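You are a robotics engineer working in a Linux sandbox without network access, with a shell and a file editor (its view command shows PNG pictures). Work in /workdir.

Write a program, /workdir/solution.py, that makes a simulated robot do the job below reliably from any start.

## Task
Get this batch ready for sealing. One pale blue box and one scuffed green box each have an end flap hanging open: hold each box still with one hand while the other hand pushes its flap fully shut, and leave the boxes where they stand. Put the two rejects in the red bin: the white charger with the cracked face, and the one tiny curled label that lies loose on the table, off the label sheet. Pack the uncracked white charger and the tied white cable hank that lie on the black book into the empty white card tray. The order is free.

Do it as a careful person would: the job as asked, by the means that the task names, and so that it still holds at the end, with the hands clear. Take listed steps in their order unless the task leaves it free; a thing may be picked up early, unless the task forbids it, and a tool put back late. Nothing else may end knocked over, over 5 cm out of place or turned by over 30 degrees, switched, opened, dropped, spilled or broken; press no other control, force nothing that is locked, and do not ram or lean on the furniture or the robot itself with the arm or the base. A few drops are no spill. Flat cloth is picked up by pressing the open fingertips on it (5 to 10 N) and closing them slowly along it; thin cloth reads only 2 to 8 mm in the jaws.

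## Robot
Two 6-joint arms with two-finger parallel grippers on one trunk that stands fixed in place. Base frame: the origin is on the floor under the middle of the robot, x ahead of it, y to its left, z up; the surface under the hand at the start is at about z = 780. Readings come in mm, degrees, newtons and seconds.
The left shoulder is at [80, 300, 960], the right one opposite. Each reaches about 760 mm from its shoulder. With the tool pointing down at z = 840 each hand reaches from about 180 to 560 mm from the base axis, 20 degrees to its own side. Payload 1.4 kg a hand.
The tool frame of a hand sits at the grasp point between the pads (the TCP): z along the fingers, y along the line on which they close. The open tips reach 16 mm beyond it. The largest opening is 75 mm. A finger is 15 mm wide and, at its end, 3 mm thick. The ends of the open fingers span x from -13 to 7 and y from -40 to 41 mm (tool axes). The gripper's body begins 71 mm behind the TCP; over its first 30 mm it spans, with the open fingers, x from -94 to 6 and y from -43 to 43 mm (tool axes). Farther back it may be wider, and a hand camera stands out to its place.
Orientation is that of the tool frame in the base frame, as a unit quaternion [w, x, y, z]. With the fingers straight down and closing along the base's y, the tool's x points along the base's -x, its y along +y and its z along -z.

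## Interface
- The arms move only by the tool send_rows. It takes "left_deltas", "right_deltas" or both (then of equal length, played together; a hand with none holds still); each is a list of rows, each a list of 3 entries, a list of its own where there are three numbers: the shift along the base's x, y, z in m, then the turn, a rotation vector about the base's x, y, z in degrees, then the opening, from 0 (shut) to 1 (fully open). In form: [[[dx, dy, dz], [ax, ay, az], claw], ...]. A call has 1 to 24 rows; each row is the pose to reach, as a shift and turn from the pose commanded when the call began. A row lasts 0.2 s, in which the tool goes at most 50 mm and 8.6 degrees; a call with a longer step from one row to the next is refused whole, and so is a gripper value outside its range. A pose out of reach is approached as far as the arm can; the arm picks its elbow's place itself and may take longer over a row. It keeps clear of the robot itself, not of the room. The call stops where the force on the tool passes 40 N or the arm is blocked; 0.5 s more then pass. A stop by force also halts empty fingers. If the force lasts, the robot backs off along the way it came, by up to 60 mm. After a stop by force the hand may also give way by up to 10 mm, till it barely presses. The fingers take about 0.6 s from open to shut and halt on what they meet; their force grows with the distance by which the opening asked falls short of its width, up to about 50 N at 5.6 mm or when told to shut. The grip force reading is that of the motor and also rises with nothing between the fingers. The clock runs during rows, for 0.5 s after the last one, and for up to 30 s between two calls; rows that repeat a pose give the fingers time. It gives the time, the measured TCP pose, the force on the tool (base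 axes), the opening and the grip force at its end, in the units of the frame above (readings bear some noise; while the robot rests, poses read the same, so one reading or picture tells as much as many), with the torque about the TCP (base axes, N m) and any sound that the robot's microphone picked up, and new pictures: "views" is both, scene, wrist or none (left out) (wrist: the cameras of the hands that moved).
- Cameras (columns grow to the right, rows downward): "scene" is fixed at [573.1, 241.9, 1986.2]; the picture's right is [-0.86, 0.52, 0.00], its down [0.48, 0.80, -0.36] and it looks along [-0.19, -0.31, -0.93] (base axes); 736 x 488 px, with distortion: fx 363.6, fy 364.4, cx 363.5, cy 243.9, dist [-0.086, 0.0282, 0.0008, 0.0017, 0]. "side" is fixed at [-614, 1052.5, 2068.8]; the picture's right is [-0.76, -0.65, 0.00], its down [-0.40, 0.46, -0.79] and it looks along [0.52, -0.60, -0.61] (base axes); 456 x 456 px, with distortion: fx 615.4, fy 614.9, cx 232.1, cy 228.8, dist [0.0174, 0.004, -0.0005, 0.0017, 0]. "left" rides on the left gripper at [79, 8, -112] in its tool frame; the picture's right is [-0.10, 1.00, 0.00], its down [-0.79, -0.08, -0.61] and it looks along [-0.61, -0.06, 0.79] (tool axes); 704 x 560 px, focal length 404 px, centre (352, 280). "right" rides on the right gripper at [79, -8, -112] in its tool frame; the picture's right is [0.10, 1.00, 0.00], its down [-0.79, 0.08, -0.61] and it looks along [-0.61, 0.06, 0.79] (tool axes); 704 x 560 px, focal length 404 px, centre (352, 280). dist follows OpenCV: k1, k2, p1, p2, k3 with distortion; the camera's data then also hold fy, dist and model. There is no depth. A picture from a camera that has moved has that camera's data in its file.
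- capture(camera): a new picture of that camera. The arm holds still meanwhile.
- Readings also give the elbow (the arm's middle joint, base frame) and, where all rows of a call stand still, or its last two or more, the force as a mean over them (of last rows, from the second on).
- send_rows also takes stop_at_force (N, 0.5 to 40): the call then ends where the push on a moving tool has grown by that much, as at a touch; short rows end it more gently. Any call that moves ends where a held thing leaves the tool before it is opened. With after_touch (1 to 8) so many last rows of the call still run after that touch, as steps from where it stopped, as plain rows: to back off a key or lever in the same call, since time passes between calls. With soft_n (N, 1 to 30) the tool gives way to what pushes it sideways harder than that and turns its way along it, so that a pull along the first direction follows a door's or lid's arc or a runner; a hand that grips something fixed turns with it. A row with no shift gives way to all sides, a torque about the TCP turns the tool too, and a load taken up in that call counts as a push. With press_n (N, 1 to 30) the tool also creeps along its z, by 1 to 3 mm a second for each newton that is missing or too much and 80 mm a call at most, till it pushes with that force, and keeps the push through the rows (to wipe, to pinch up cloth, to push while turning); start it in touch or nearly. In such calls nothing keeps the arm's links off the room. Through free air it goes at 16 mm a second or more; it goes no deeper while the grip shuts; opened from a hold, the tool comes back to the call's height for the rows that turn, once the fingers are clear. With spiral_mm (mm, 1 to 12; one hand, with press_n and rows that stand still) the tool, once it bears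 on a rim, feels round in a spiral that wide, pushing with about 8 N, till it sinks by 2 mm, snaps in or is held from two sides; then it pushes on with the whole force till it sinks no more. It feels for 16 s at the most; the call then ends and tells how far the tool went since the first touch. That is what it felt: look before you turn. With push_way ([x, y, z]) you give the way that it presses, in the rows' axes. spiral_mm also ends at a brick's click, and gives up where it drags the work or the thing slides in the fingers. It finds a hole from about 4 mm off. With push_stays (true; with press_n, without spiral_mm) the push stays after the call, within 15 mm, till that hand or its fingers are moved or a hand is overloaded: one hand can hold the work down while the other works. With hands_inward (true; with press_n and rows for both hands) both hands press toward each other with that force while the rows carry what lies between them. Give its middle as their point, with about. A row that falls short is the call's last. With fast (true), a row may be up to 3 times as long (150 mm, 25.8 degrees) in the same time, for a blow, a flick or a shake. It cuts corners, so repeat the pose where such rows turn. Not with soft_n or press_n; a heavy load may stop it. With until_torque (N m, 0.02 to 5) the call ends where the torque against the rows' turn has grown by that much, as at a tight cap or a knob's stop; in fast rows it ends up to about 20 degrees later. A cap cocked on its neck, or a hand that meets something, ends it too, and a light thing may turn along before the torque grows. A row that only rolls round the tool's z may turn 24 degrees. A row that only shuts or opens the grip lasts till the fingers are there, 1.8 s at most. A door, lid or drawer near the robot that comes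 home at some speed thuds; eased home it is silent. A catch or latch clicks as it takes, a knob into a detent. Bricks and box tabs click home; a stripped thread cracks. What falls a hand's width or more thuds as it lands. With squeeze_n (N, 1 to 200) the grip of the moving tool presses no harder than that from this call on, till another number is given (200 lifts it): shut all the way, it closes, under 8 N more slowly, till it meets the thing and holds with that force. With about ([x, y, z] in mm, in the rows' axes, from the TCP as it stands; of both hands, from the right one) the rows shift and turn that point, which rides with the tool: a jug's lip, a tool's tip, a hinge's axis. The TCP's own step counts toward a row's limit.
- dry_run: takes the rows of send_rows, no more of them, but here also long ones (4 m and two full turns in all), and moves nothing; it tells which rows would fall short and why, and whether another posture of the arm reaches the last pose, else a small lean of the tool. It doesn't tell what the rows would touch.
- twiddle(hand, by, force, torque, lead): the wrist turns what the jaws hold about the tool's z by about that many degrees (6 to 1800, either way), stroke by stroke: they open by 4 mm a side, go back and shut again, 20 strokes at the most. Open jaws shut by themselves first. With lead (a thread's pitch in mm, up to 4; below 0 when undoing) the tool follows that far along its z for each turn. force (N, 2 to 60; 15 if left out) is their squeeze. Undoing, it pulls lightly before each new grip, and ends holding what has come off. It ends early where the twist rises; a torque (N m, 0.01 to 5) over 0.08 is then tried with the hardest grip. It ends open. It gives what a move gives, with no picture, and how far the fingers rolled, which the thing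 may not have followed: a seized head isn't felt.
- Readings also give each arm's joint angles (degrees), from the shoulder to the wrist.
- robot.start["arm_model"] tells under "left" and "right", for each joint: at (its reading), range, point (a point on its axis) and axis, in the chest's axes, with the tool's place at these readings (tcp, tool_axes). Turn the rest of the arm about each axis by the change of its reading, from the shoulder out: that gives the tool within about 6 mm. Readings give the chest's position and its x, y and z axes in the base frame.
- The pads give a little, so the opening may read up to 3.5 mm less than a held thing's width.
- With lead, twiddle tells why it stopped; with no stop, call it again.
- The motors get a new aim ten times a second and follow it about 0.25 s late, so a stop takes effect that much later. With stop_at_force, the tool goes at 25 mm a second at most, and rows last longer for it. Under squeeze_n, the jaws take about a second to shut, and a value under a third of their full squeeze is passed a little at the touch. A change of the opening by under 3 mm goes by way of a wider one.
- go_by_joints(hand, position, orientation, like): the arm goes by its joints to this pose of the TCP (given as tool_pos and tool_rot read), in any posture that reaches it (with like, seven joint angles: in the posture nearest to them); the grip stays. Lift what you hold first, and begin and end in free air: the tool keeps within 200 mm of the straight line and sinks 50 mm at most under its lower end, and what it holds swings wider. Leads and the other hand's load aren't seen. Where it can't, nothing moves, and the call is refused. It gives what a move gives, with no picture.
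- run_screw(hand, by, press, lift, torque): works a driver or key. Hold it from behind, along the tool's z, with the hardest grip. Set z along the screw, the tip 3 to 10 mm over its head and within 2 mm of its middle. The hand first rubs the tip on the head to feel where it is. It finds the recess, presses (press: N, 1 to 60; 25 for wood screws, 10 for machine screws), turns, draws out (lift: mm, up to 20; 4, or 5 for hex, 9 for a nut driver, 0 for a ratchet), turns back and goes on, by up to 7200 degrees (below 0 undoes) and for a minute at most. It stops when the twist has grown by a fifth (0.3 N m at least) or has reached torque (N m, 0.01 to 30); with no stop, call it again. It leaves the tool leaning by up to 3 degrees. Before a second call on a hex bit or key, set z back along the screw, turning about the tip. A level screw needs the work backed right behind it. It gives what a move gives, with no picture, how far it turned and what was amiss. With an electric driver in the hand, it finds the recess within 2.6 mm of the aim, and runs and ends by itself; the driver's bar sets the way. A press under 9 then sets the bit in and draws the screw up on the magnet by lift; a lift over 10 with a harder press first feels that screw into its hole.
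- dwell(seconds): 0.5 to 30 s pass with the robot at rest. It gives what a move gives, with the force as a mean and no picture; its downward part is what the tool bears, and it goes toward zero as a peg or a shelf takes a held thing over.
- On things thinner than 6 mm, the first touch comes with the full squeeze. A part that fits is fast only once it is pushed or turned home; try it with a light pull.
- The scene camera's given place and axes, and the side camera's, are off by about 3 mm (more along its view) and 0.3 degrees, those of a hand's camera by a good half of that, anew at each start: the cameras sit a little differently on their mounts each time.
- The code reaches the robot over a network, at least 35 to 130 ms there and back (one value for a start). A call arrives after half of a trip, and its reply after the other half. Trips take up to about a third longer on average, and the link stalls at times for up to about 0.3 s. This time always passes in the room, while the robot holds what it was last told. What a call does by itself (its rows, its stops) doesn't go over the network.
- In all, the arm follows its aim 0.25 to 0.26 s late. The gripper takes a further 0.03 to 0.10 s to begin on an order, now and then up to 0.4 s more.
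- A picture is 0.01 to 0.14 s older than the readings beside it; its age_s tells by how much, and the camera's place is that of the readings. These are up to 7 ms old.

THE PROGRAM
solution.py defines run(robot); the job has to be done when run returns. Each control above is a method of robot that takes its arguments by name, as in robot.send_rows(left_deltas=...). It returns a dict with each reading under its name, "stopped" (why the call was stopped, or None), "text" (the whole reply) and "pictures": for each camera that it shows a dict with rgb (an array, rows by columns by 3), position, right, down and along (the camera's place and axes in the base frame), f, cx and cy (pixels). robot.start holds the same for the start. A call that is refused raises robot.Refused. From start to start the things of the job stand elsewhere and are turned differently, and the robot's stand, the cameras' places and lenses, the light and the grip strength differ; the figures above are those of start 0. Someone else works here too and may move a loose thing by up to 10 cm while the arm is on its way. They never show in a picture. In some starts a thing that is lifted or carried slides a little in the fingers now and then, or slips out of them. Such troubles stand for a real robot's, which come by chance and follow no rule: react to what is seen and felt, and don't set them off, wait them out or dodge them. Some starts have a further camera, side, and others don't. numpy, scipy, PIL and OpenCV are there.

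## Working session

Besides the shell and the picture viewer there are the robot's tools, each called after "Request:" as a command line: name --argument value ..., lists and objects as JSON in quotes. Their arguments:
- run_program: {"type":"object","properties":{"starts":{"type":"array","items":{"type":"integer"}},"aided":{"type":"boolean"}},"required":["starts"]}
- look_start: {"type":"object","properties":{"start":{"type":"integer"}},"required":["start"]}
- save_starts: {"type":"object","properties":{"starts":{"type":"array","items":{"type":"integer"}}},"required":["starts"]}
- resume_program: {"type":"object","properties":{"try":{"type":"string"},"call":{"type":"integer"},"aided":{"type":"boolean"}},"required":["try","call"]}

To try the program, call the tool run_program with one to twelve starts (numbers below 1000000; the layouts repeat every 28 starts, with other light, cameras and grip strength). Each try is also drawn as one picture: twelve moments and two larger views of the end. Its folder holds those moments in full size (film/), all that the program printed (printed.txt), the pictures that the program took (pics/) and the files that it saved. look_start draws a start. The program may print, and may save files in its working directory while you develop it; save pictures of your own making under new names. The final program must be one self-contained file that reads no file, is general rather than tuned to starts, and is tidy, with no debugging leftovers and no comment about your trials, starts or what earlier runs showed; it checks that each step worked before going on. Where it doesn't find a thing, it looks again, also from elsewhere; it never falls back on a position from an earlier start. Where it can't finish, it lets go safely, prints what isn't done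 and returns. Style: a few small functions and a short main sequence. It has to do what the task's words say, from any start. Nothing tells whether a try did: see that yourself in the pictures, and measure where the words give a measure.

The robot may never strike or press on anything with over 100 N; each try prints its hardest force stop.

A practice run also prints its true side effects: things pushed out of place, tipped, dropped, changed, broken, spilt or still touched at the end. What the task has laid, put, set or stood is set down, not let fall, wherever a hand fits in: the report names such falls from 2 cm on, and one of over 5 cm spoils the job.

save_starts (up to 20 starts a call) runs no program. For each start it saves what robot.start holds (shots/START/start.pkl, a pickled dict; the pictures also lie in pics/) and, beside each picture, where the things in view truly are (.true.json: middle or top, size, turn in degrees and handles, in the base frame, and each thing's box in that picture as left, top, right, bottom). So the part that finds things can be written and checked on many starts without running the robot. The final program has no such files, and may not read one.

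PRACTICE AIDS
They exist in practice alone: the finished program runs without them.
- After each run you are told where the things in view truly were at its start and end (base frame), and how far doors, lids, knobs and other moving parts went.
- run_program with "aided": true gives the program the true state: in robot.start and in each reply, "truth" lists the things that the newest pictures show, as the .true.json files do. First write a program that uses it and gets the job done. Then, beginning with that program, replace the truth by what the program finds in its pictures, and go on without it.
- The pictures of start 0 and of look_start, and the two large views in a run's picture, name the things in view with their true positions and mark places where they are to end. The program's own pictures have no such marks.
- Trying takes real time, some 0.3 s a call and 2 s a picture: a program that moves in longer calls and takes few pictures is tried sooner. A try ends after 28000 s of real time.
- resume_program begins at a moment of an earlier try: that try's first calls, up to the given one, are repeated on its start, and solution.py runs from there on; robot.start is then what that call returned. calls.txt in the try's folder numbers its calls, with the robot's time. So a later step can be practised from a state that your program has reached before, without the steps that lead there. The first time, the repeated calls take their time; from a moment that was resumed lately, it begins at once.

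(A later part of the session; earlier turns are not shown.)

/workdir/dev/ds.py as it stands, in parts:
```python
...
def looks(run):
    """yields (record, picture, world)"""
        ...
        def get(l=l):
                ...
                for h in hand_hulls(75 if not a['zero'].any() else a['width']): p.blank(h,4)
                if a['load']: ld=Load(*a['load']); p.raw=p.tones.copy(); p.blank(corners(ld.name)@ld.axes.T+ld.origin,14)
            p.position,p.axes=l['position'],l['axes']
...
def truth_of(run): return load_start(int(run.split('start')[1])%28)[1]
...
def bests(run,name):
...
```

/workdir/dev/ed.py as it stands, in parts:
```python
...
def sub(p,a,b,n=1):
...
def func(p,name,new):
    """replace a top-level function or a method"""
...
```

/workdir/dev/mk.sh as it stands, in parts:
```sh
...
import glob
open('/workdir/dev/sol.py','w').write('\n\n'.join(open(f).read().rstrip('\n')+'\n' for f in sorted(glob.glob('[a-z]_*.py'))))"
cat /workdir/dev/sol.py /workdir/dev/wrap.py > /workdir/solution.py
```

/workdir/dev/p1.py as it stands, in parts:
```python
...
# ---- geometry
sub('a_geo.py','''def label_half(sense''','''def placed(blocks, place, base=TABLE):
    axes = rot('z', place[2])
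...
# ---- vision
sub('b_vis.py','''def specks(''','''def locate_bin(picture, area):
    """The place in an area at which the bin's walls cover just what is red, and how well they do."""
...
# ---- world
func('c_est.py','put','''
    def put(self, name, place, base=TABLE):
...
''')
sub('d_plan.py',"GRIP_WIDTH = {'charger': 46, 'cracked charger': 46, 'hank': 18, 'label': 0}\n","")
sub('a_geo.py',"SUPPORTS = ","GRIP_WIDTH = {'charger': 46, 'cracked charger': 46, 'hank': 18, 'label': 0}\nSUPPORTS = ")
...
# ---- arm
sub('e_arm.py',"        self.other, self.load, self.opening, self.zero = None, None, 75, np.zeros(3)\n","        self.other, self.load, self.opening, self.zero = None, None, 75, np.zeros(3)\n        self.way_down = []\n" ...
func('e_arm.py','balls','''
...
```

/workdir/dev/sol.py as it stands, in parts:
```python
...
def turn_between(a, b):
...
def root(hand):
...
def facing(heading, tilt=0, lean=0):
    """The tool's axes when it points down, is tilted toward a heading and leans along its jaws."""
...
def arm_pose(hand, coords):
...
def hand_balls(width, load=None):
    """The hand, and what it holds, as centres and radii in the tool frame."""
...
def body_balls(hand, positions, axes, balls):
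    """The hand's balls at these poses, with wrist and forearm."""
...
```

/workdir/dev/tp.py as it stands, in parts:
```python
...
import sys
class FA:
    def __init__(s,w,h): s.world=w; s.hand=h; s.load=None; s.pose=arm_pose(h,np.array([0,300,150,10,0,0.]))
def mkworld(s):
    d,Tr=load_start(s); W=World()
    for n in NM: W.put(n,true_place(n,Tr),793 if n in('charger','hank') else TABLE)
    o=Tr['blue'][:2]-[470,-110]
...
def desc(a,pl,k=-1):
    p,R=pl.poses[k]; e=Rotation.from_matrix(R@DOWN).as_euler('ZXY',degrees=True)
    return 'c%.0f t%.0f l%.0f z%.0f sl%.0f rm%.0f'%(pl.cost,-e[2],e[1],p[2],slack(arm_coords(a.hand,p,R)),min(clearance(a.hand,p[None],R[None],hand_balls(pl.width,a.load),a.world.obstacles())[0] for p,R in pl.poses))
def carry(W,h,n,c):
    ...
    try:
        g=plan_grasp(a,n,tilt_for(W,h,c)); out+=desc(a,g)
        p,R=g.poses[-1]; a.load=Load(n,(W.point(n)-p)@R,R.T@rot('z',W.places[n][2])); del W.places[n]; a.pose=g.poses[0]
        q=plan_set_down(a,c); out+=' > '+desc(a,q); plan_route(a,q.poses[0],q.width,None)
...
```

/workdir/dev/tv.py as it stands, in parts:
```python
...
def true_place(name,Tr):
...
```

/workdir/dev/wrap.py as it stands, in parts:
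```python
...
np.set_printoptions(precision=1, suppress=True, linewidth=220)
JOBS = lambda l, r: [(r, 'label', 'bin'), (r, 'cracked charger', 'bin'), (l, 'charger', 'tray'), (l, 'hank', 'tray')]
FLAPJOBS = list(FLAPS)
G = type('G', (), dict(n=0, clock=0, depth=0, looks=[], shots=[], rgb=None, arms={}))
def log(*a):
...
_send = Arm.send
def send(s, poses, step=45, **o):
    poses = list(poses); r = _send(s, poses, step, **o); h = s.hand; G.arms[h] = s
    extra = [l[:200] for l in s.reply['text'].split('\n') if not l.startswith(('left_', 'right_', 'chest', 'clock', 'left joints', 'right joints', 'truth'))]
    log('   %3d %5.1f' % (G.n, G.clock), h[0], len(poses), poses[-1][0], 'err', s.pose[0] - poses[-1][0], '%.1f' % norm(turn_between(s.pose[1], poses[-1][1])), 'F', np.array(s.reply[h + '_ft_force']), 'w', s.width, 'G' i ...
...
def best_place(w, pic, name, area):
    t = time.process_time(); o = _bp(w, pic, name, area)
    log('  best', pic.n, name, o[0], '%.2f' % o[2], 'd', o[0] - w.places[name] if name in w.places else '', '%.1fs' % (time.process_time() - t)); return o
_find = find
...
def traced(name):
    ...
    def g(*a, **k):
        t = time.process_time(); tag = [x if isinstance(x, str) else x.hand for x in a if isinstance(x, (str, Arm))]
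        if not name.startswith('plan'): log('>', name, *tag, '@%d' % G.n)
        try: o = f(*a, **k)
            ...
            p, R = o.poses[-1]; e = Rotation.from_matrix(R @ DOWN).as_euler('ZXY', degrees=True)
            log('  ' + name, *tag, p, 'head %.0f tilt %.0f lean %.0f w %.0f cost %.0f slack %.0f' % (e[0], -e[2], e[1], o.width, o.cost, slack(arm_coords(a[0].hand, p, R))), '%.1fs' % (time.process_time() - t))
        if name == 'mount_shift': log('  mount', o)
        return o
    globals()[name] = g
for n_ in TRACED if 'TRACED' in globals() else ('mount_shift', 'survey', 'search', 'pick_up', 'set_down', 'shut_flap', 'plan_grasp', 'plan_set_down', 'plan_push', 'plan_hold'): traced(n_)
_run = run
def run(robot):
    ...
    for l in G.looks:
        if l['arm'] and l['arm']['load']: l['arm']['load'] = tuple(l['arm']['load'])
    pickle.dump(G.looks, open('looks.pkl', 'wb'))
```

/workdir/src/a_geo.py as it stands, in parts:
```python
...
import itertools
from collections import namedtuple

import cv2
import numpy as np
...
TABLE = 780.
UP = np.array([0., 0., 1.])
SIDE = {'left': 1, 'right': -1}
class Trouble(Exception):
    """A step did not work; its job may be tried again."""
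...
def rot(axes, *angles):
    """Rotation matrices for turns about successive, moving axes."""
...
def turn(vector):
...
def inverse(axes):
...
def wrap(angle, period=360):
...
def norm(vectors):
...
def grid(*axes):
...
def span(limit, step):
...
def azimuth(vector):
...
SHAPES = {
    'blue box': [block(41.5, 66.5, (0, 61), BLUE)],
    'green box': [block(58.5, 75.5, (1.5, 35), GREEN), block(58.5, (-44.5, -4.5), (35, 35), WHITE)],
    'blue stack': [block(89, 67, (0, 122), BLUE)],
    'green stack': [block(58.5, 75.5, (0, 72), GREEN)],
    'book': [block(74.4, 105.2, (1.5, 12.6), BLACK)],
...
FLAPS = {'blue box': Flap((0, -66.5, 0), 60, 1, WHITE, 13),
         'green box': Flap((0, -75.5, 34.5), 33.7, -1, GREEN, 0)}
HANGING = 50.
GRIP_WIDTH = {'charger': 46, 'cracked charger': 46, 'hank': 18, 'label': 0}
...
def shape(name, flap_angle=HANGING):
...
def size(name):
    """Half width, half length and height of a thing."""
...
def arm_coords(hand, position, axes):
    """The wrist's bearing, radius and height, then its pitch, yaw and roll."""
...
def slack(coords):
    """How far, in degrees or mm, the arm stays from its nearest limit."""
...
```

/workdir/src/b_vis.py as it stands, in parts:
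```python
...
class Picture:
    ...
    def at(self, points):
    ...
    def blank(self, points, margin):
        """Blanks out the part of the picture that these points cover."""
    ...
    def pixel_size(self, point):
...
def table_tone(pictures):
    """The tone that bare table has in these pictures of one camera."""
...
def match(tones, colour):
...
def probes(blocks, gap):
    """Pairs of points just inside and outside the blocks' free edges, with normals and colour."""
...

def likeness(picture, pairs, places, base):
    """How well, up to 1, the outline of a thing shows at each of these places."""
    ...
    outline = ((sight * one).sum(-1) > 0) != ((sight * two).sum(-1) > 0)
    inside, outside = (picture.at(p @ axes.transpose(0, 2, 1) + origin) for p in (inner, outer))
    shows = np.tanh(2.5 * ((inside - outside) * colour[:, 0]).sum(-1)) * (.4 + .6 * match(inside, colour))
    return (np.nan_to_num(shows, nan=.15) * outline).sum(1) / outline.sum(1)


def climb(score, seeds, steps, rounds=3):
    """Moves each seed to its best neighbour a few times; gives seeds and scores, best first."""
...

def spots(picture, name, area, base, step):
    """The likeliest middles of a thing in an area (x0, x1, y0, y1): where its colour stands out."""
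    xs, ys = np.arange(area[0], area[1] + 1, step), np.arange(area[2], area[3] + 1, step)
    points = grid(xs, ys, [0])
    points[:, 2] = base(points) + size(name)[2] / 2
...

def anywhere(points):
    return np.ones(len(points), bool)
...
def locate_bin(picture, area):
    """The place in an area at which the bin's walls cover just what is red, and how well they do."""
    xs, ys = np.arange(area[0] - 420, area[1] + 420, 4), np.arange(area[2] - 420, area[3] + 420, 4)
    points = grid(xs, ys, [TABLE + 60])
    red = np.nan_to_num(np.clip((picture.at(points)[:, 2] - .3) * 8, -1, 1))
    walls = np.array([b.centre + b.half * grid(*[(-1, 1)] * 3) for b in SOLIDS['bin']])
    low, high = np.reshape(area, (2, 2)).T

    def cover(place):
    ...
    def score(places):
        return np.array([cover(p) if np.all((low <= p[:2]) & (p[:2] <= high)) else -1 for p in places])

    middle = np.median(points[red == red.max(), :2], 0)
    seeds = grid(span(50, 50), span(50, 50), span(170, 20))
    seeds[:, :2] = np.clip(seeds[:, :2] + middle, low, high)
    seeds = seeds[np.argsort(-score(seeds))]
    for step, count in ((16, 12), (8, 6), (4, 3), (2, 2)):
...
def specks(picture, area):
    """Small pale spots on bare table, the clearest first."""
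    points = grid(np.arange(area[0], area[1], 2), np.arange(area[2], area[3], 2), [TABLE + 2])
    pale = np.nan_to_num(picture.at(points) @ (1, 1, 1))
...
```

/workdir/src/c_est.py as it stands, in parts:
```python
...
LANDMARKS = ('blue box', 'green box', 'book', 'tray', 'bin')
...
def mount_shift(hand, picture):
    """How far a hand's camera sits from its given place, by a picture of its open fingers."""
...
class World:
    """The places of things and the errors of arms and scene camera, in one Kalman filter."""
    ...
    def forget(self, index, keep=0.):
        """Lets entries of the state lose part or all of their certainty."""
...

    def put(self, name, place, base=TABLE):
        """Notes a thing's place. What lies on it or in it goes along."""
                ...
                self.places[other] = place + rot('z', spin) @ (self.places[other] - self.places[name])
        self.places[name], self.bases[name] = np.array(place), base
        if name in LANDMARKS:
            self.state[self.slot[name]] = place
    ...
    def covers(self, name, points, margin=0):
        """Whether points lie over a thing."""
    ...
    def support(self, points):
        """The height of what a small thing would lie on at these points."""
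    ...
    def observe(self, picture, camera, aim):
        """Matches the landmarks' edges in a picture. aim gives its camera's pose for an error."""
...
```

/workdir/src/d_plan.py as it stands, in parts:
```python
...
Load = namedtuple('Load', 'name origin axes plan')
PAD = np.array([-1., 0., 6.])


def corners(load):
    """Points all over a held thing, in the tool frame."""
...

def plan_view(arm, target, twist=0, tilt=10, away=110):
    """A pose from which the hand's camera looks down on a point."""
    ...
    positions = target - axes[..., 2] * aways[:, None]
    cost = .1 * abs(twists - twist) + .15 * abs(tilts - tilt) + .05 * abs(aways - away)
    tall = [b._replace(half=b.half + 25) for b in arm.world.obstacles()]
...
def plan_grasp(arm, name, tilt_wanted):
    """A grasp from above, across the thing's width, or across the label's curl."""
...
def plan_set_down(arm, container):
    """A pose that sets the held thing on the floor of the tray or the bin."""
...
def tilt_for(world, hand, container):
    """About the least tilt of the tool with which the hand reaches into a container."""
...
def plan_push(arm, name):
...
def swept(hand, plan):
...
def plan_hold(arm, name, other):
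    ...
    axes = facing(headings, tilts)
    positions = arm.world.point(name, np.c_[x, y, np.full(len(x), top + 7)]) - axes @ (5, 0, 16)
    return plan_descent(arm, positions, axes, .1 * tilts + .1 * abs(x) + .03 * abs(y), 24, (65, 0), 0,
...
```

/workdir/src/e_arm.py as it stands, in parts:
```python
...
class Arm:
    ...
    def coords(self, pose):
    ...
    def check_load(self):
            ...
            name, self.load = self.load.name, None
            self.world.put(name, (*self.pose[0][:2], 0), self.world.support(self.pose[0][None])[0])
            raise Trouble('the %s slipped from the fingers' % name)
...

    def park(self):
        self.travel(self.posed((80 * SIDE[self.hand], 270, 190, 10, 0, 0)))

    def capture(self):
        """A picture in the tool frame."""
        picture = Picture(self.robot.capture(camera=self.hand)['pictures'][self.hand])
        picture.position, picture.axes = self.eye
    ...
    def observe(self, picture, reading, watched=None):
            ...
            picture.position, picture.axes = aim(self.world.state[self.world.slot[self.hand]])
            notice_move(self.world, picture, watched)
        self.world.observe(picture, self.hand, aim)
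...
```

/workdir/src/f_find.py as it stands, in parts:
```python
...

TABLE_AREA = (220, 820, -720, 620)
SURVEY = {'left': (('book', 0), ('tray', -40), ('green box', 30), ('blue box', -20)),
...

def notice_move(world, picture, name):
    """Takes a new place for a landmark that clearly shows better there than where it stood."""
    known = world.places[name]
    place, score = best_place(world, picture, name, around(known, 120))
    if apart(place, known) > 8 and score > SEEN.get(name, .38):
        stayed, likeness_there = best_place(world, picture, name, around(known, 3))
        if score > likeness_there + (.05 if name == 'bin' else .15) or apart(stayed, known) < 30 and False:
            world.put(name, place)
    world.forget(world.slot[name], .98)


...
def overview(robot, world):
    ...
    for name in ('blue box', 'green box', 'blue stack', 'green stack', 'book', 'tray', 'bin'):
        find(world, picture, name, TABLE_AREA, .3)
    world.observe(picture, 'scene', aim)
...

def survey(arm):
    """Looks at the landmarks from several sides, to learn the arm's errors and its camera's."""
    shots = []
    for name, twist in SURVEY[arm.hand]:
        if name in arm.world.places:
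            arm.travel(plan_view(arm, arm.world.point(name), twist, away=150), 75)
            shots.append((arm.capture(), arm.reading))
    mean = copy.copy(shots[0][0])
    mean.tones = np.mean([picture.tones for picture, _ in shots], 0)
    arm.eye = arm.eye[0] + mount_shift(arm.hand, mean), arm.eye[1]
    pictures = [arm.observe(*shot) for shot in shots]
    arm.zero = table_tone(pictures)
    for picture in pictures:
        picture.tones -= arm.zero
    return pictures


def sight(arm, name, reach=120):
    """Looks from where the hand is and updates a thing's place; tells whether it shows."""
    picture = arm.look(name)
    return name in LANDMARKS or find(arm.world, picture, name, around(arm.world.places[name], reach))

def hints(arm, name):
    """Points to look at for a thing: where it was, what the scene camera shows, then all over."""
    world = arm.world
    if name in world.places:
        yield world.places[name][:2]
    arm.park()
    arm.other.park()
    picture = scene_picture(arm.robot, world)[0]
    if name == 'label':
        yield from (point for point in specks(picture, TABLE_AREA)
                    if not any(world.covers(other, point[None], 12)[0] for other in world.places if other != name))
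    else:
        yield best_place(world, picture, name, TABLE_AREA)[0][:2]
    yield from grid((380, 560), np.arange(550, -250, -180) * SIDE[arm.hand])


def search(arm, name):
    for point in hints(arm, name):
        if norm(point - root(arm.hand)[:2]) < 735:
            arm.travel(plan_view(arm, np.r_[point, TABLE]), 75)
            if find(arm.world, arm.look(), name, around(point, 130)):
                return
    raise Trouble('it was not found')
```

```bash
cd /workdir/dev; cat > p2.py <<'E'
from ed import *
sub('c_est.py',"def put(self, name, place, base=TABLE):","def put(self, name, place):")
sub('c_est.py',"""        self.places[name], self.bases[name] = np.array(place), base
""","""        self.places[name] = np.array(place)
        self.bases[name] = self.support(np.array([place]))[0] if name in GRIP_WIDTH else TABLE
""")
sub('e_arm.py',"self.world.put(name, (*self.pose[0][:2], 0), self.world.support(self.pose[0][None])[0])","self.world.put(name, (*self.pose[0][:2], 0))")
sub('b_vis.py','''def spots(picture, name, area, base, step):
    """The likeliest middles of a thing in an area (x0, x1, y0, y1): where its colour stands out."""
    xs, ys = np.arange(area[0], area[1] + 1, step), np.arange(area[2], area[3] + 1, step)
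''','''def around(place, reach, swing=180):
    """An area: the lowest and the highest x, y and yaw."""
    return np.r_[place, 0][:3] + np.outer((-1, 1), (reach, reach, swing))


def inside(area, places):
    return ((area[0] <= places) & (places <= area[1])).all(-1)


def ticks(area, *steps):
    """Evenly spaced values along each of an area's axes."""
    return [(low + high) / 2 + span((high - low) / 2, step) for low, high, step in zip(*area, steps)]


def spots(picture, name, area, base, step):
    """The likeliest middles of a thing in an area: where its colour stands out."""
    xs, ys = ticks(area, step, step)
''')
func('b_vis.py','anywhere','')
func('b_vis.py','locate','''
def locate(picture, name, area, base, flap_angle, allowed):
    """The best place for a thing in an area, and its likeness there."""
    blocks, radius = shape(name, flap_angle), norm(size(name)[:2])
    finest = picture.pixel_size(np.r_[area.mean(0)[:2], TABLE])
    gap = max(np.sqrt(size(name)[:2].min()) * .9, finest)

    def score(places):
        return np.where(inside(area, places), likeness(picture, pairs, places, base(places)), -1)

    middles = spots(picture, name, area, base, gap)
    middles = middles[allowed(middles)][:600]
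    yaws = ticks(area, gap, gap, np.degrees(1.5 * gap / radius))[2]
    places = np.c_[np.repeat(middles, len(yaws), 0), np.tile(yaws, len(middles))]
    if not len(places):
        return area.mean(0), 0
    pairs = probes(blocks, gap)
    scores = np.concatenate([score(part) for part in np.array_split(places, len(places) // 2000 + 1)])
    seeds = places[np.argsort(-scores)[:300]]
    for count, part in ((100, .6), (30, .35), (8, .2), (1, .1)):
        pairs = probes(blocks, max(gap * part, finest))
        seeds, scores = climb(score, seeds, np.array([1, 1, np.degrees(1 / radius)]) * gap * part * .7)
        distinct = np.sort(np.unique((seeds / (gap, gap, 30)).round(), axis=0, return_index=True)[1])
        seeds, scores = seeds[distinct[:count]], scores[distinct[:count]]
    return seeds[0], scores[0]
''')
sub('b_vis.py',"    xs, ys = np.arange(area[0] - 420, area[1] + 420, 4), np.arange(area[2] - 420, area[3] + 420, 4)\n","    xs, ys = ticks(area + [[-300], [300]], 4, 4)\n")
sub('b_vis.py',"    low, high = np.reshape(area, (2, 2)).T\n","")
sub('b_vis.py',"np.array([cover(p) if np.all((low <= p[:2]) & (p[:2] <= high)) else -1 for p in places])","np.array([cover(place) if inside(area, place) else -1 for place in places])")
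sub('b_vis.py',"""    middle = np.median(points[red == red.max(), :2], 0)
    seeds = grid(span(50, 50), span(50, 50), span(170, 20))
    seeds[:, :2] = np.clip(seeds[:, :2] + middle, low, high)
""","""    x, y = np.median(points[red == red.max(), :2], 0)
    seeds = np.unique(np.clip(grid(x + span(50, 50), y + span(50, 50), ticks(area, 4, 4, 20)[2]), *area), axis=0)
""")
sub('b_vis.py',"grid(np.arange(area[0], area[1], 2), np.arange(area[2], area[3], 2), [TABLE + 2])","grid(*ticks(area, 2, 2), [TABLE + 2])")
sub('b_vis.py',"""    inside, outside = (picture.at(p @ axes.transpose(0, 2, 1) + origin) for p in (inner, outer))
    shows = np.tanh(2.5 * ((inside - outside) * colour[:, 0]).sum(-1)) * (.4 + .6 * match(inside, colour))""","""    within, without = (picture.at(p @ inverse(axes) + origin) for p in (inner, outer))
    shows = np.tanh(2.5 * ((within - without) * colour[:, 0]).sum(-1)) * (.4 + .6 * match(within, colour))""")
sub('f_find.py',"TABLE_AREA = (220, 820, -720, 620)","TABLE_AREA = np.array([(220, -740, -190), (820, 640, 190)])")
func('f_find.py','around','')
func('f_find.py','notice_move','''
def notice_move(world, picture, name):
    """Takes a new place for a landmark that clearly shows better there than where it stood."""
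    known = world.places[name]
    place, score = best_place(world, picture, name, around(known, 120))
    if apart(place, known) > 8 and score > SEEN.get(name, .38):
        if score > best_place(world, picture, name, around(known, 7, 4))[1] + (.05 if name == 'bin' else .12):
            world.put(name, place)
    world.forget(world.slot[name], .98)
''')
sub('f_find.py',"find(world, picture, name, TABLE_AREA, .3)","find(world, picture, name, TABLE_AREA)")
func('f_find.py','survey','''
def survey(arm):
    """Looks at the landmarks from several sides, to learn the arm's errors and its camera's."""
    world, shots = arm.world, []
    for name, twist in SURVEY[arm.hand]:
        if name in world.places:
            with suppress(Trouble):
                arm.travel(plan_view(arm, world.point(name), twist), 75)
            shots.append((arm.capture(), arm.reading, name))
    mean = copy.copy(shots[0][0])
    mean.tones = np.mean([picture.tones for picture, *_ in shots], 0)
    arm.eye = arm.eye[0] + mount_shift(arm.hand, mean), arm.eye[1]
    pictures = [arm.observe(picture, reading) for picture, reading, _ in shots]
    arm.zero = table_tone(pictures)
    for picture, _, name in shots:
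        picture.tones -= arm.zero
        if name in LANDMARKS:
            notice_move(world, picture, name)
    return pictures
''')
sub('a_geo.py',"from collections import namedtuple\n","from collections import namedtuple\nfrom contextlib import suppress\n")
sub('d_plan.py',"def plan_view(arm, target, twist=0, tilt=10, away=110):","def plan_view(arm, target, twist=0):")
sub('d_plan.py',".15 * abs(tilts - tilt) + .05 * abs(aways - away)",".15 * abs(tilts - 10) + .05 * abs(aways - 145)")
func('f_find.py','hints','''
def hints(arm, name):
    """Points to look at for a thing: where it was, what the scene camera shows, then all over."""
    world = arm.world
    if name in world.places:
        yield world.places[name][:2]
    if name in ('charger', 'hank') and 'book' in world.places:
        yield from world.point('book', grid([0], (-55, 55), [0]))[:, :2]
    park(arm, arm.other)
    picture = scene_picture(arm.robot, world)[0]
    if name == 'label':
        others = set(world.places) - {name}
        yield from [point for point in specks(picture, TABLE_AREA)
                    if not any(world.covers(other, point[None], 8)[0] for other in others)][:6]
    else:
        yield best_place(world, picture, name, TABLE_AREA)[0][:2]
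    yield from grid((380, 560), np.arange(550, -250, -180) * SIDE[arm.hand])
''')
func('f_find.py','search','''
def search(arm, name):
    for point in hints(arm, name):
        with suppress(Trouble):
            arm.travel(plan_view(arm, np.r_[point, TABLE]), 75)
            if find(arm.world, arm.look(), name, around(point, 130)):
                return
    raise Trouble('the %s was not found' % name)


def lies_there(world, picture, name):
    """Whether something stands out from the floor of the tray or the bin where a thing was set."""
    half_x, half_y, height = size(name)
    tones = picture.at(world.point(name, grid(span(half_x + 12, 1), span(half_y + 12, 1), [height / 2])))
    tones = tones[np.isfinite(tones[:, 0])]
    return len(tones) > 0 and np.sum(norm(tones - np.median(tones, 0)) > .3) > 30


def shows_shut(world, picture, name):
    """Whether a box's colour covers its end up to the top, and nothing of the table before it."""
    half_x, half_y, top = size(name)
    rows = [(-half_y - 7, 0)] + [(-half_y, z) for z in np.linspace(top / 2, top - 5, 4)]
    tones = picture.at(world.point(name, [grid(span(half_x - 10, 3), [y], [z]) for y, z in rows]))
    likeness = match(tones, np.array(SHAPES[name][0].colour))
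    coloured = (likeness > .2).sum(1) > (likeness <= .2).sum(1)
    return coloured[1:].all() and not coloured[0]
'''.replace('likeness','alike'))
open('../src/e_arm.py','a').write('''

def park(*arms):
    """Takes the arms out to their sides, whichever can go first."""
    for arm in arms * 2:
        with suppress(Trouble):
            arm.park()
''')
func('e_arm.py','park','''
    def park(self):
        goal = self.posed((80 * SIDE[self.hand], 270, 190, 10, 0, 0))
        if norm(goal[0] - self.pose[0]) > 30:
            self.travel(goal)
''')
E
python3 p2.py; cat > ../src/g_job.py <<'E'
# ---------------------------------------------------------------- the jobs

def follow(plan, before, after):
    """A plan carried along with its thing from one place to another."""
    spin = rot('z', after[2] - before[2])
    return plan._replace(poses=[(spin @ (position - (*before[:2], 0)) + (*after[:2], 0), spin @ axes)
                                for position, axes in plan.poses])


def approach(arm, name, planner):
    """Goes over a thing and looks, anew if it has moved; gives a plan that fits its place."""
    places = arm.world.places
    for _ in range(4):
        before, plan = places[name], planner()
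        arm.travel(plan.poses[0], plan.width)
        if not sight(arm, name, 120):
            search(arm, name)
        elif apart(before, places[name]) < 9:
            return follow(plan, before, places[name])
    raise Trouble('the %s does not show at one place' % name)


def close_in(arm, name, plan):
    """Comes down to just over a thing and aims once more."""
    before = arm.world.places[name]
    arm.way_down = plan.poses[:2]
    arm.move(plan.poses[:2], 10)
    arm.settle(plan.poses[1], 4)
    if not sight(arm, name, 20) or apart(before, arm.world.places[name]) > 9:
        raise Trouble('the %s is no longer where it was' % name)
    return follow(plan, before, arm.world.places[name])


def lower(arm, plan):
    """Comes down the last part of a plan till the hand is held up; gives the height still to go."""
    arm.way_down = plan.poses
    for pose in plan.poses[2:]:
        if arm.creep(pose, -UP, 28) > 6:
            break
    return arm.pose[0][2] - plan.poses[-1][0][2]


def taken(arm, name, plan):
    """The thing as it sits in the shut jaws, squared and centred by them."""
    position, axes = arm.pose
    origin, own = (arm.world.point(name) - position) @ axes, axes.T @ rot('z', arm.world.places[name][2])
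    across_jaws = own[:, int(name == 'label')]
    square = turn(np.degrees(np.cross(across_jaws, (0, np.sign(across_jaws[1]), 0))))
    middle = own[:, 2] * size(name)[2] / 2
    return Load(name, (origin + middle) * (1, 0, 1) - square @ middle, square @ own, plan)


def pick_up(arm, name, container):
    world = arm.world
    plan = approach(arm, name, lambda: plan_grasp(arm, name, tilt_for(world, arm.hand, container)))
    plan = close_in(arm, name, plan)
    if lower(arm, plan) > 6:
        raise Trouble('the fingers met something over the %s' % name)
    arm.grip(0)
    if abs(arm.width - GRIP_WIDTH[name]) > 9:
        arm.grip(plan.width)
        raise Trouble('the jaws did not close on the %s' % name)
    arm.load = taken(arm, name, plan)
    place = world.places.pop(name)
    arm.leave()
    if find(world, arm.look(), name, around(place, 30)):
        arm.load = None
        raise Trouble('the %s stayed behind' % name)


def let_go(arm, width):
    (position, axes), load = arm.pose, arm.load
    arm.load = None
    arm.grip(width)
    arm.world.put(load.name, (*(position + axes @ load.origin)[:2], azimuth(axes @ load.axes[:, 0])))
    arm.leave()


def set_down(arm, container):
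    world, name = arm.world, arm.load.name
    plan = approach(arm, container, lambda: plan_set_down(arm, container))
    plan = close_in(arm, container, plan)
    if lower(arm, plan) > 13:
        raise Trouble('the hand met something over the %s' % container)
    let_go(arm, plan.width)
    if not lies_there(world, arm.look(), name):
        del world.places[name]
        raise Trouble('the %s does not show in the %s' % (name, container))


def put_back(arm):
    """Sets what a hand still holds down where it was taken."""
    plan = arm.load.plan
    arm.travel(plan.poses[0])
    arm.move(plan.poses[:2], 10)
    lower(arm, plan)
    let_go(arm, plan.width)


def carry(arm, name, container):
    world = arm.world
    if container not in world.places:
        search(arm, container)
    if not arm.load:
        if name not in world.places:
            search(arm, name)
        pick_up(arm, name, container)
    set_down(arm, container)


def roles(arms, name):
    """The arm that pushes a flap and the one that holds its box."""
    costs = {}
    for pusher in arms:
        with suppress(Trouble):
            push = plan_push(pusher, name)
            costs[pusher] = push.cost + plan_hold(pusher.other, name, swept(pusher.hand, push)).cost
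    if not costs:
        raise Trouble('the two hands do not fit at the %s' % name)
    pusher = min(costs, key=costs.get)
    return pusher, pusher.other


def hold_down(arm, name, other):
    """Presses on a box's top and keeps the push."""
    plan = close_in(arm, name, approach(arm, name, lambda: plan_hold(arm, name, other)))
    stopped = arm.send([arm.pose] * 14, press_n=13, push_way=[0, 0, -1], push_stays=True)
    sunk = plan.poses[-1][0][2] - arm.pose[0][2]
    if stopped or abs(sunk - HOVER) > 8 or arm.reply[arm.hand + '_ft_force'][2] < 4:
        raise Trouble('the %s hand does not bear on the %s' % (arm.hand, name))


def push_home(arm, name, plan):
    """Pushes a flap along its arc till the box holds the fingers up, and draws back."""
    inward = rot('z', arm.world.places[name][2])[:, 1]
    for part in np.array_split(range(2, len(plan.poses)), 5):
        arm.send([plan.poses[i] for i in part], 5, stop_at_force=25)
    position, axes = plan.poses[-1]
    arm.creep((position + 2 * inward, axes), inward, 14)
    short = arm.creep((position + 9 * inward, axes), inward, 12)
    arm.settle((position - 15 * inward + 5 * UP, axes), 9)
    arm.leave()
    if short > 13:
        raise Trouble('the flap of the %s did not go home' % name)


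def shut_flap(arms, name):
    world = arms[0].world
    if name not in world.places:
        search(arms[0], name)
    park(*arms)
    pusher, holder = roles(arms, name)
    plan = approach(pusher, name, lambda: plan_push(pusher, name))
    before = world.places[name]
    hold_down(holder, name, swept(pusher.hand, plan))
    if apart(before, world.places[name]) > 9:
        raise Trouble('the %s has moved' % name)
    push_home(pusher, name, close_in(pusher, name, follow(plan, before, world.places[name])))
    holder.leave()
    world.flaps[name] = 0
    if not shows_shut(world, pusher.look(), name):
        world.flaps[name] = HANGING
        raise Trouble('the flap of the %s does not show shut' % name)


def attempt(arms, job, *arguments):
    """Tries a job a few times, and ends with empty hands; tells what went wrong, if it failed."""
    for _ in range(4):
        try:
            return job(*arguments)
        except (Trouble, arms[0].robot.Refused) as trouble:
            reason = str(trouble)
        for arm in arms:
            with suppress(Trouble):
                arm.leave()
    for arm in arms:
        if arm.load:
            with suppress(Trouble):
                put_back(arm)
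    return reason


def get_to_know(robot, left, right):
    """Clears the view, finds the things and learns the arms' errors."""
    world = left.world
    for arm in (left, right):
        arm.rise(95)
    park(left, right)
    picture = overview(robot, world)
    first = survey(left)[0]
    for name in ('charger', 'hank') * ('book' in world.places):
        find(world, first, name, around(world.places['book'], 130))
    find(world, picture, 'cracked charger', TABLE_AREA)
    park(left)
    survey(right)


def run(robot):
    world = World()
    arms = left, right = Arm(robot, world, 'left'), Arm(robot, world, 'right')
    left.other, right.other = right, left
    get_to_know(robot, left, right)
    jobs = {'bin the label': (carry, right, 'label', 'bin'),
            'bin the cracked charger': (carry, right, 'cracked charger', 'bin'),
            'pack the charger': (carry, left, 'charger', 'tray'),
            'pack the hank': (carry, left, 'hank', 'tray'),
            'shut the blue box': (shut_flap, arms, 'blue box'),
            'shut the green box': (shut_flap, arms, 'green box')}
    undone = dict.fromkeys(jobs, 'not begun')
    for _ in range(2):
        undone = {task: reason for task in undone if (reason := attempt(arms, *jobs[task]))}
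    park(left, right)
    for task, reason in undone.items():
        print('Not done: %s, since %s.' % (task, reason))
E
python3 - <<'E'
import sys; sys.path.insert(0,'/workdir/dev')
from ed import *
sub('d_plan.py',"top + 7)","top + HOVER)")
sub('d_plan.py',"PAD = np.array([-1., 0., 6.])\n","PAD = np.array([-1., 0., 6.])\nHOVER = 8\n")
sub('f_find.py',"def sight(arm, name, reach=120):","def sight(arm, name, reach):")
s=open('/workdir/dev/wrap.py').read()
s=s.replace("""JOBS = lambda l, r: [(r, 'label', 'bin'), (r, 'cracked charger', 'bin'), (l, 'charger', 'tray'), (l, 'hank', 'tray')]
FLAPJOBS = list(FLAPS)
""","").replace("'%.2f' % o[2]","'%.2f' % o[1]").replace("tuple(l['arm']['load'])","tuple(l['arm']['load'])[:3] + (None,)")
s=s.replace("poses = list(poses); r = _send(s, poses, step, **o); h = s.hand; G.arms[h] = s\n","poses = list(poses); h = s.hand; G.arms[h] = s\n    try: r = _send(s, poses, step, **o)\n    except Trouble:\n        log('   %3d LOST' % G.n, s.pose[0], s.width, s.reply['stopped'], s.reply['text'][-300:] if not s.reply['stopped'] else ''); raise\n")
s=s.replace("        if name == 'mount_shift': log('  mount', o)\n","        if name in ('mount_shift', 'lies_there', 'shows_shut', 'lower'): log('  =' + name, o)\n")
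s=s.replace("if not name.startswith('plan'): log","if name in ('survey', 'search', 'pick_up', 'set_down', 'shut_flap', 'put_back', 'hold_down', 'push_home'): log")
s=s.replace("('mount_shift', 'survey', 'search', 'pick_up', 'set_down', 'shut_flap', 'plan_grasp',","('mount_shift', 'survey', 'search', 'pick_up', 'set_down', 'shut_flap', 'put_back', 'hold_down', 'push_home', 'lies_there', 'shows_shut', 'lower', 'plan_route', 'plan_grasp',")
s=s.replace("slack(arm_coords(a[0].hand, p, R))","min(slack(a[0].coords(q)) for q in o.poses)")
open('/workdir/dev/wrap.py','w').write(s)
s=open('/workdir/dev/tp.py').read()
s=s.replace("class FA:\n","class FA:\n    coords=Arm.coords; posed=Arm.posed\n").replace("W.put(n,true_place(n,Tr),793 if n in('charger','hank') else TABLE)","W.put(n,true_place(n,Tr))").replace(",782)",")").replace("R.T@rot('z',W.places[n][2]))","R.T@rot('z',W.places[n][2]),None)").replace("slack(arm_coords(a.hand,p,R))","min(slack(a.coords(q)) for q in pl.poses)")
open('/workdir/dev/tp.py','w').write(s)
s=open('/workdir/dev/ds.py').read()
s=s.replace("ld=Load(*a['load']); p.raw=p.tones.copy(); p.blank(corners(ld.name)@ld.axes.T+ld.origin,14)","ld=Load(*a['load'][:3],None); p.raw=p.tones.copy(); p.blank(corners(ld),14)")
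open('/workdir/dev/ds.py','w').write(s)
E
sh mk.sh; python3 --version; cat > t9.py <<'E'
from ds import *
for run in ('011_start1','011_start2','011_start3','011_start4'):
    T=open('/workdir/runs/%s/log.txt'%run).read(); B=bests(run,'bin'); Tb=truth_of(run)['bin']
    marks=[(int(m[2]),m[1]) for m in re.finditer(r'> shut_flap (\w+ box) @(\d+)',T)]
    o=[];cnt={};q=[];r=[]
    for l,get in looks(run):
        nm=[n for k,n in marks if k<l['n']]
        if nm and l['arm']['width']<5:
            p,W=get(); o.append('%d:%s'%(l['n'],'S' if shows_shut(W,p,nm[-1]) else '-'))
        w=l['world']
        for name in GRIP_WIDTH:
            if name in w['places'] and w['bases'][name] in (782,784) and l['arm']:
                cnt[name]=cnt.get(name,0)+1
                if cnt[name]==2: p,W=get(); q.append((l['n'],name,bool(lies_there(W,p,name))))
        if l['n'] in B:
            p,W=get(); t=time.time(); pl,sc=locate_bin(p,TABLE_AREA if l['cam']=='scene' else around(Tb,120)); t=time.time()-t; e=pl-Tb; e[2]=wrap(e[2])
            r.append('%d %s %.3f/%.3f/%.3f %.1fs'%(l['n'],e.round(),sc,locate_bin(p,around(Tb,7,4))[1],locate_bin(p,around(pl+(0,0,180),15,8))[1],t))
    print(run,*o,q); print('  ',*r,sep=' | ')
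E
python3 t9.py
```

```text
Python 3.13.15
011_start1 149:- 158:- 163:S 170:S 179:- 189:- 194:- 202:S [(64, 'label', True), (128, 'charger', True)]
   | 6 [ -8. -11.   1.] 0.924/0.928/0.922 0.4s | 51 [ 2. -4. -2.] 0.860/0.881/0.653 0.2s | 54 [2. 2. 1.] 0.966/0.965/0.964 0.2s | 57 [  -2.   -4. -178.] 0.956/0.956/0.957 0.2s
011_start2 196:- 208:- 213:S 221:S 231:- 240:- 245:S 254:S [(60, 'label', True), (102, 'cracked charger', True), (137, 'charger', True), (189, 'hank', True)]
   | 5 [ 7. -2.  0.] 0.952/0.954/0.930 0.4s | 45 [-6.  0.  3.] 0.931/0.934/0.932 0.2s | 47 [10. -2.  2.] 0.927/0.928/0.928 0.2s | 84 [2. 4. 4.] 0.922/0.937/0.803 0.2s | 88 [14.  2.  4.] 0.938/0.928/0.733 0.2s
011_start3 232:- 251:- 256:S 262:S [(162, 'cracked charger', True), (202, 'charger', True)]
   | 5 [-7.  2. -1.] 0.936/0.934/0.910 0.4s | 145 [16. -4.  0.] 0.968/0.920/0.815 0.2s | 148 [4. 0. 2.] 0.924/0.928/0.776 0.2s
011_start4 238:- 248:- 253:S 262:S 270:- 280:- 285:- 292:S [(69, 'label', True), (101, 'cracked charger', True), (131, 'charger', True)]
   | 6 [ 4. -3. -1.] 0.928/0.932/0.929 0.4s | 51 [ -8. -30.   1.] 0.960/0.857/0.868 0.2s | 54 [-10. -34.   4.] 0.965/0.908/0.889 0.2s | 91 [ -28.  -64. -174.] 0.956/0.948/0.956 0.2s | 93 [-24. -58.   5.] 0.952/0.927/0.945 0.2s
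```

```bash
cd /workdir/dev; (timeout 560 python3 tp.py f > o1.txt 2>&1 &) ; timeout 560 python3 tp.py tb > o2.txt 2>&1; sleep 5; cut -c1-170 o1.txt; grep -c . o2.txt; grep '!!!' o2.txt; python3 - <<'E'
import re
for l in open('/workdir/dev/o2.txt'):
    print(l.split()[0], ' '.join('%s/%s/%s/%s'%m for m in re.findall(r'> c-?\d+ t(-?\d+) l-?\d+ z(\d+) sl(\d+) rm(\d+)',l)), l.split()[-1])
E
```

```text
0 blue  l c11 t25 l20 z805 sl47 rm-0 hold c14 t45 l0 z864 sl16 rm7 | green r c9 t50 l0 z817 sl27 rm-1 hold c4 t-0 l0 z839 sl24 rm8 12s
1 blue box !!! | green r c9 t25 l20 z819 sl45 rm-1 hold c5 t5 l0 z839 sl16 rm8 9s
2 blue  l c11 t-0 l30 z805 sl40 rm0 hold c19 t40 l0 z864 sl24 rm7 | green r c9 t50 l0 z817 sl32 rm-1 hold c4 t-0 l0 z839 sl26 rm8 11s
3 blue  l c11 t25 l20 z805 sl53 rm-0 hold c28 t50 l0 z863 sl8 rm7 | green r c9 t25 l20 z819 sl38 rm-1 hold c4 t-0 l0 z839 sl20 rm8 11s
4 blue  l c10 t50 l-20 z802 sl18 rm-1 hold c12 t45 l0 z864 sl34 rm7 | green r c9 t25 l20 z819 sl42 rm-1 hold c5 t10 l0 z840 sl17 rm8 9s
5 blue  l c11 t25 l20 z805 sl53 rm-0 hold c28 t50 l0 z863 sl8 rm7 | green r c9 t25 l20 z819 sl38 rm-1 hold c4 t-0 l0 z839 sl20 rm8 10s
6 blue  l c12 t45 l20 z803 sl28 rm-1 hold c14 t45 l0 z864 sl17 rm7 | green r c9 t25 l20 z819 sl30 rm-1 hold c5 t5 l0 z839 sl17 rm8 9s
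7 blue  l c11 t30 l20 z805 sl38 rm-0 hold c16 t50 l0 z863 sl10 rm7 | green r c9 t25 l20 z819 sl33 rm-1 hold c5 t-0 l0 z839 sl18 rm8 11s
8 blue box !!! | green r c9 t25 l20 z819 sl55 rm-1 hold c4 t5 l0 z839 sl24 rm8 6s
9 blue box !!! | green r c9 t25 l20 z819 sl45 rm-1 hold c5 t5 l0 z839 sl16 rm8 9s
10 blue box !!! | green r c9 t25 l20 z819 sl55 rm-1 hold c4 t5 l0 z839 sl24 rm8 6s
11 blue  l c11 t25 l20 z805 sl44 rm-0 hold c19 t50 l0 z863 sl8 rm7 | green r c10 t50 l0 z817 sl25 rm-1 hold c4 t-0 l0 z839 sl21 rm8 11s
12 blue  l c11 t25 l20 z805 sl47 rm-0 hold c14 t45 l0 z864 sl16 rm7 | green r c9 t50 l0 z817 sl27 rm-1 hold c4 t-0 l0 z839 sl24 rm8 11s
13 blue box !!! | green r c9 t25 l20 z819 sl45 rm-1 hold c5 t5 l0 z839 sl16 rm8 8s
14 blue box !!! | green r c9 t25 l20 z819 sl49 rm-1 hold c5 t5 l0 z839 sl21 rm8 7s
15 blue box !!! | green r c9 t25 l20 z819 sl45 rm-1 hold c5 t5 l0 z839 sl16 rm8 8s
16 blue box !!! | green r c9 t25 l20 z819 sl55 rm-1 hold c4 t5 l0 z839 sl24 rm8 5s
18 blue  l c11 t35 l20 z804 sl35 rm-0 hold c16 t45 l0 z864 sl10 rm7 | green r c10 t15 l30 z819 sl27 rm-1 hold c4 t5 l0 z839 sl21 rm8 8s
19 blue box !!! | green r c9 t25 l20 z819 sl45 rm-1 hold c5 t5 l0 z839 sl16 rm8 8s
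20 blue  l c11 t25 l20 z805 sl47 rm-0 hold c14 t45 l0 z864 sl16 rm7 | green r c9 t50 l0 z817 sl27 rm-1 hold c4 t-0 l0 z839 sl24 rm8 11s
21 blue box !!! | green r c9 t25 l20 z819 sl44 rm-1 hold c4 t-0 l0 z839 sl22 rm8 8s
22 blue  l c11 t35 l20 z804 sl35 rm-0 hold c16 t45 l0 z864 sl10 rm7 | green r c10 t15 l30 z819 sl27 rm-1 hold c4 t5 l0 z839 sl21 rm8 9s
23 blue  l c11 t25 l20 z805 sl44 rm-0 hold c19 t50 l0 z863 sl8 rm7 | green r c10 t50 l0 z817 sl25 rm-1 hold c4 t-0 l0 z839 sl21 rm8 11s
24 blue  l c11 t25 l20 z805 sl53 rm-0 hold c28 t50 l0 z863 sl8 rm7 | green r c9 t25 l20 z819 sl38 rm-1 hold c4 t-0 l0 z839 sl20 rm8 10s
25 blue box !!! | green r c9 t25 l20 z819 sl45 rm-1 hold c5 t5 l0 z839 sl16 rm8 8s
26 blue box !!! | green r c9 t25 l20 z819 sl49 rm-1 hold c5 t5 l0 z839 sl21 rm8 7s
27 blue box !!! | green r c9 t25 l20 z819 sl49 rm-1 hold c5 t5 l0 z839 sl21 rm8 7s
27
0 -10/802/8/9 -0/818/8/9 5/801/15/5 5/802/19/6 23s
1 -10/804/6/4 -10/824/2/4 20/801/25/7 20/801/10/5 18s
2 20/803/33/9 10/803/20/9 10/801/28/5 5/802/22/6 12s
3 20/803/32/9 20/808/27/7 15/801/17/5 10/803/22/6 14s
4 -0/804/14/10 20/810/14/6 35/803/21/5 35/806/10/5 21s
5 20/803/29/9 10/803/18/9 15/801/22/7 15/803/29/5 13s
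6 30/804/10/10 30/810/16/5 35/801/31/6 40/805/40/1 20s
7 10/802/9/9 -0/802/8/9 25/801/32/7 30/804/39/0 19s
8 -10/802/9/9 20/805/9/9 20/801/23/7 20/803/32/4 18s
9 -10/805/13/8 10/803/13/9 35/801/34/7 35/801/34/3 16s
10 20/802/25/9 20/816/15/7 20/801/13/7 20/806/8/5 16s
11 -10/802/8/5 -0/810/7/4 5/801/14/5 5/802/22/6 24s
12 10/802/10/9 -10/809/9/9 10/801/22/5 5/802/22/6 17s
13 -10/804/14/8 -0/818/4/8 50/802/17/6 55/807/30/0 20s
14 -10/802/8/9 10/803/8/9 35/801/21/6 40/805/36/1 17s
15 -10/802/9/9 -10/807/9/9 35/803/16/6 30/804/18/3 22s
16 20/803/23/9 20/811/20/7 20/801/21/7 20/801/9/5 14s
18 -10/804/9/8 -0/810/9/6 20/801/22/7 25/805/22/5 23s
19 20/803/17/9 20/811/15/7 30/801/24/6 40/807/64/2 18s
20 -10/802/14/9 20/812/7/9 5/801/10/7 5/802/21/3 18s
21 20/803/27/9 20/807/19/7 5/805/17/7 5/800/15/7 10s
22 -10/802/7/9 -0/821/9/9 15/801/19/7 15/803/20/5 20s
23 -0/802/10/6 10/817/17/6 15/801/9/7 15/803/10/4 21s
24 30/803/15/9 20/806/8/9 20/801/9/5 25/806/9/6 18s
25 10/802/21/9 20/808/30/9 55/807/11/7 55/807/14/1 12s
26 -10/803/8/8 -10/813/7/9 30/801/36/6 40/807/63/2 22s
27 -10/804/9/9 -0/808/9/4 25/801/36/7 25/801/30/4 20s
```

```bash
cd /workdir/dev; cat > cal.py <<'E'

import pickle
def run(robot):
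    W=World(); A={h:Arm(robot,W,h) for h in SIDE}; rng=np.random.default_rng(1); out=[]
    def rand(h,c,r):
        while True:
            p=c+rng.uniform(-1,1,3)*r; R=facing(azimuth(p-root(h))+rng.uniform(-100,100),rng.uniform(0,50),rng.uniform(-40,40)*(rng.random()<.6))
            if slack(arm_coords(h,p,R))>8: return p,R
    def row(h,pose):
        p,R=A[h].reading; return [((pose[0]-p)/1000).tolist(),turn_between(R,pose[1]).tolist(),0.]
    def gap(P):
        c=[body_balls(h,P[h][0][None],P[h][1][None],hand_balls(0)) for h in SIDE]
        return (norm(c[0][0][0][:,None]-c[1][0][0][None])-c[0][1][:,None]-c[1][1][None]).min()
    while len(out)<350:
        a,b=('left','right') if rng.random()<.7 else ('right','left')
        pa=rand(a,np.array([420,-110,830.]),np.array([70,80,40])); pb=rand(b,np.array([500,-110,870.]),np.array([70,80,30]))
        g=gap({a:pa,b:pb})
        if not -10<g<45: continue
        ca,cb=arm_coords(a,*pa),arm_coords(b,*pb); far=cb.copy(); far[0]=np.clip(cb[0]+SIDE[b]*45,-100,100); pf=arm_pose(b,far)
        if gap({a:pa,b:pf})<70: continue
        c0=arm_coords(b,*A[b].reading); d0=arm_coords(a,*A[a].reading)
        rb=[arm_pose(b,c) for c in np.linspace(c0,far,4)[1:]]+[pf]*4+[arm_pose(b,c) for c in np.linspace(far,cb,7)[1:]]
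        ra=[A[a].reading]*3+[arm_pose(a,c) for c in np.linspace(d0,ca,5)[1:]]+[pa]*6
        try: r=robot.dry_run(**{a+'_deltas':[row(a,x) for x in ra],b+'_deltas':[row(b,x) for x in rb]})
        except robot.Refused as e: print(e); continue
        t=r['text']; out.append((a,b,pa,rb,g,t))
        if len(out)<6: print(round(g),t[:500])
    pickle.dump(out,open('cal.pkl','wb'))
E
cat sol.py cal.py > ../solution.py
```

```text
(no output)
```

Request:
run_program --starts '[0]'

```text
start 0: the program ran to its end; ended at 44 s after 350 calls; force stops 0; side effects: none; picture: runs/012_start0/film.png
truly, at the start (base frame, mm): unsealed speaker box middle [470.0, -110.0, 811.0], turned -90.0 degrees; flap of the unsealed speaker box middle [379.0, -110.0, 801.0], turned to 51.4 degrees (shut 0.0, open 70.0); scuffed charger box middle [320.0, 60.0, 799.0], turned 0.0 degrees; flap of the scuffed charger box middle [320.0, -28.0, 802.0], turned to 47.6 degrees (shut 0.0, open 70.0); cracked wall charger middle [515.0, -309.0, 793.0], turned 35.0 degrees; curled stray label middle [380.0, -250.0, 780.0], turned -90.0 degrees; wall charger middle [469.0, 406.0, 806.0], turned 160.0 degrees; card tray inside top [490.0, 137.0, 782.0], turned -175.0 degrees; tied cable hank middle [422.0, 338.0, 801.0], turned -87.0 degrees; curled stray label end middle [374.0, -250.0, 784.0], turned to -64.0 degrees (shut 0.0, open 90.0); tally book middle [450.0, 370.0, 786.0], turned 0.0 degrees; rear flap of the scuffed charger box middle [320.0, 134.0, 796.0], turned to 0.0 degrees (shut 0.0, open 70.0); flap of the sealed speaker box marked f middle [608.0, -331.0, 874.0], turned to -0.0 degrees (shut 0.0, open 70.0); reject bin middle [381.0, -509.0, 842.0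], turned 39.0 degrees; card tray middle [490.0, 137.0, 793.0], turned -175.0 degrees; pocket speaker middle [476.0, -110.0, 805.0], turned -90.0 degrees
truly, at the end (base frame, mm): unsealed speaker box middle [470.0, -110.0, 811.0], turned -90.0 degrees; flap of the unsealed speaker box middle [379.0, -110.0, 801.0], turned to 51.4 degrees (shut 0.0, open 70.0); scuffed charger box middle [320.0, 60.0, 799.0], turned 0.0 degrees; flap of the scuffed charger box middle [320.0, -28.0, 802.0], turned to 47.6 degrees (shut 0.0, open 70.0); cracked wall charger middle [515.0, -309.0, 793.0], turned 35.0 degrees; curled stray label middle [380.0, -250.0, 780.0], turned -90.0 degrees; wall charger middle [469.0, 406.0, 806.0], turned 160.0 degrees; card tray inside top [490.0, 137.0, 782.0], turned -175.0 degrees; tied cable hank middle [422.0, 338.0, 801.0], turned -87.0 degrees; curled stray label end middle [374.0, -250.0, 784.0], turned to -64.0 degrees (shut 0.0, open 90.0); tally book middle [450.0, 370.0, 786.0], turned 0.0 degrees; rear flap of the scuffed charger box middle [320.0, 134.0, 796.0], turned to 0.0 degrees (shut 0.0, open 70.0); flap of the sealed speaker box marked f middle [608.0, -331.0, 874.0], turned to -0.0 degrees (shut 0.0, open 70.0); reject bin middle [381.0, -509.0, 842.0], turned 39.0 degrees; card tray middle [490.0, 137.0, 793.0], turned -175.0 degrees; pocket speaker middle [476.0, -110.0, 805.0], turned -90.0 degrees
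truly, parts that move: flap of the unsealed speaker box turns from 0 (shut) to 70 (open) degrees: 51.4 at the start, 51.4 to 51.4 on the way, 51.4 at the end; flap of the scuffed charger box turns from 0 (shut) to 70 (open) degrees: 47.6 at the start, 47.6 to 47.6 on the way, 47.6 at the end; curled stray label end turns from 0 (shut) to 90 (open) degrees: -64 at the start, -64 to -64 on the way, -64 at the end; rear flap of the scuffed charger box turns from 0 (shut) to 70 (open) degrees: 0 at the start, 0 to 0 on the way, 0 at the end; flap of the sealed speaker box marked f turns from 0 (shut) to 70 (open) degrees: -0 at the start, -0 to -0 on the way, -0 at the end
4 every row is in reach
4 every row is in reach
-8 every row is in reach
-8 every row is in reach
-5 right hand would fall short: row 13 (row 13: the arm would meet the other arm; short by 16.0 mm and 2.0 degrees; another posture of the arm reaches the last pose)
```

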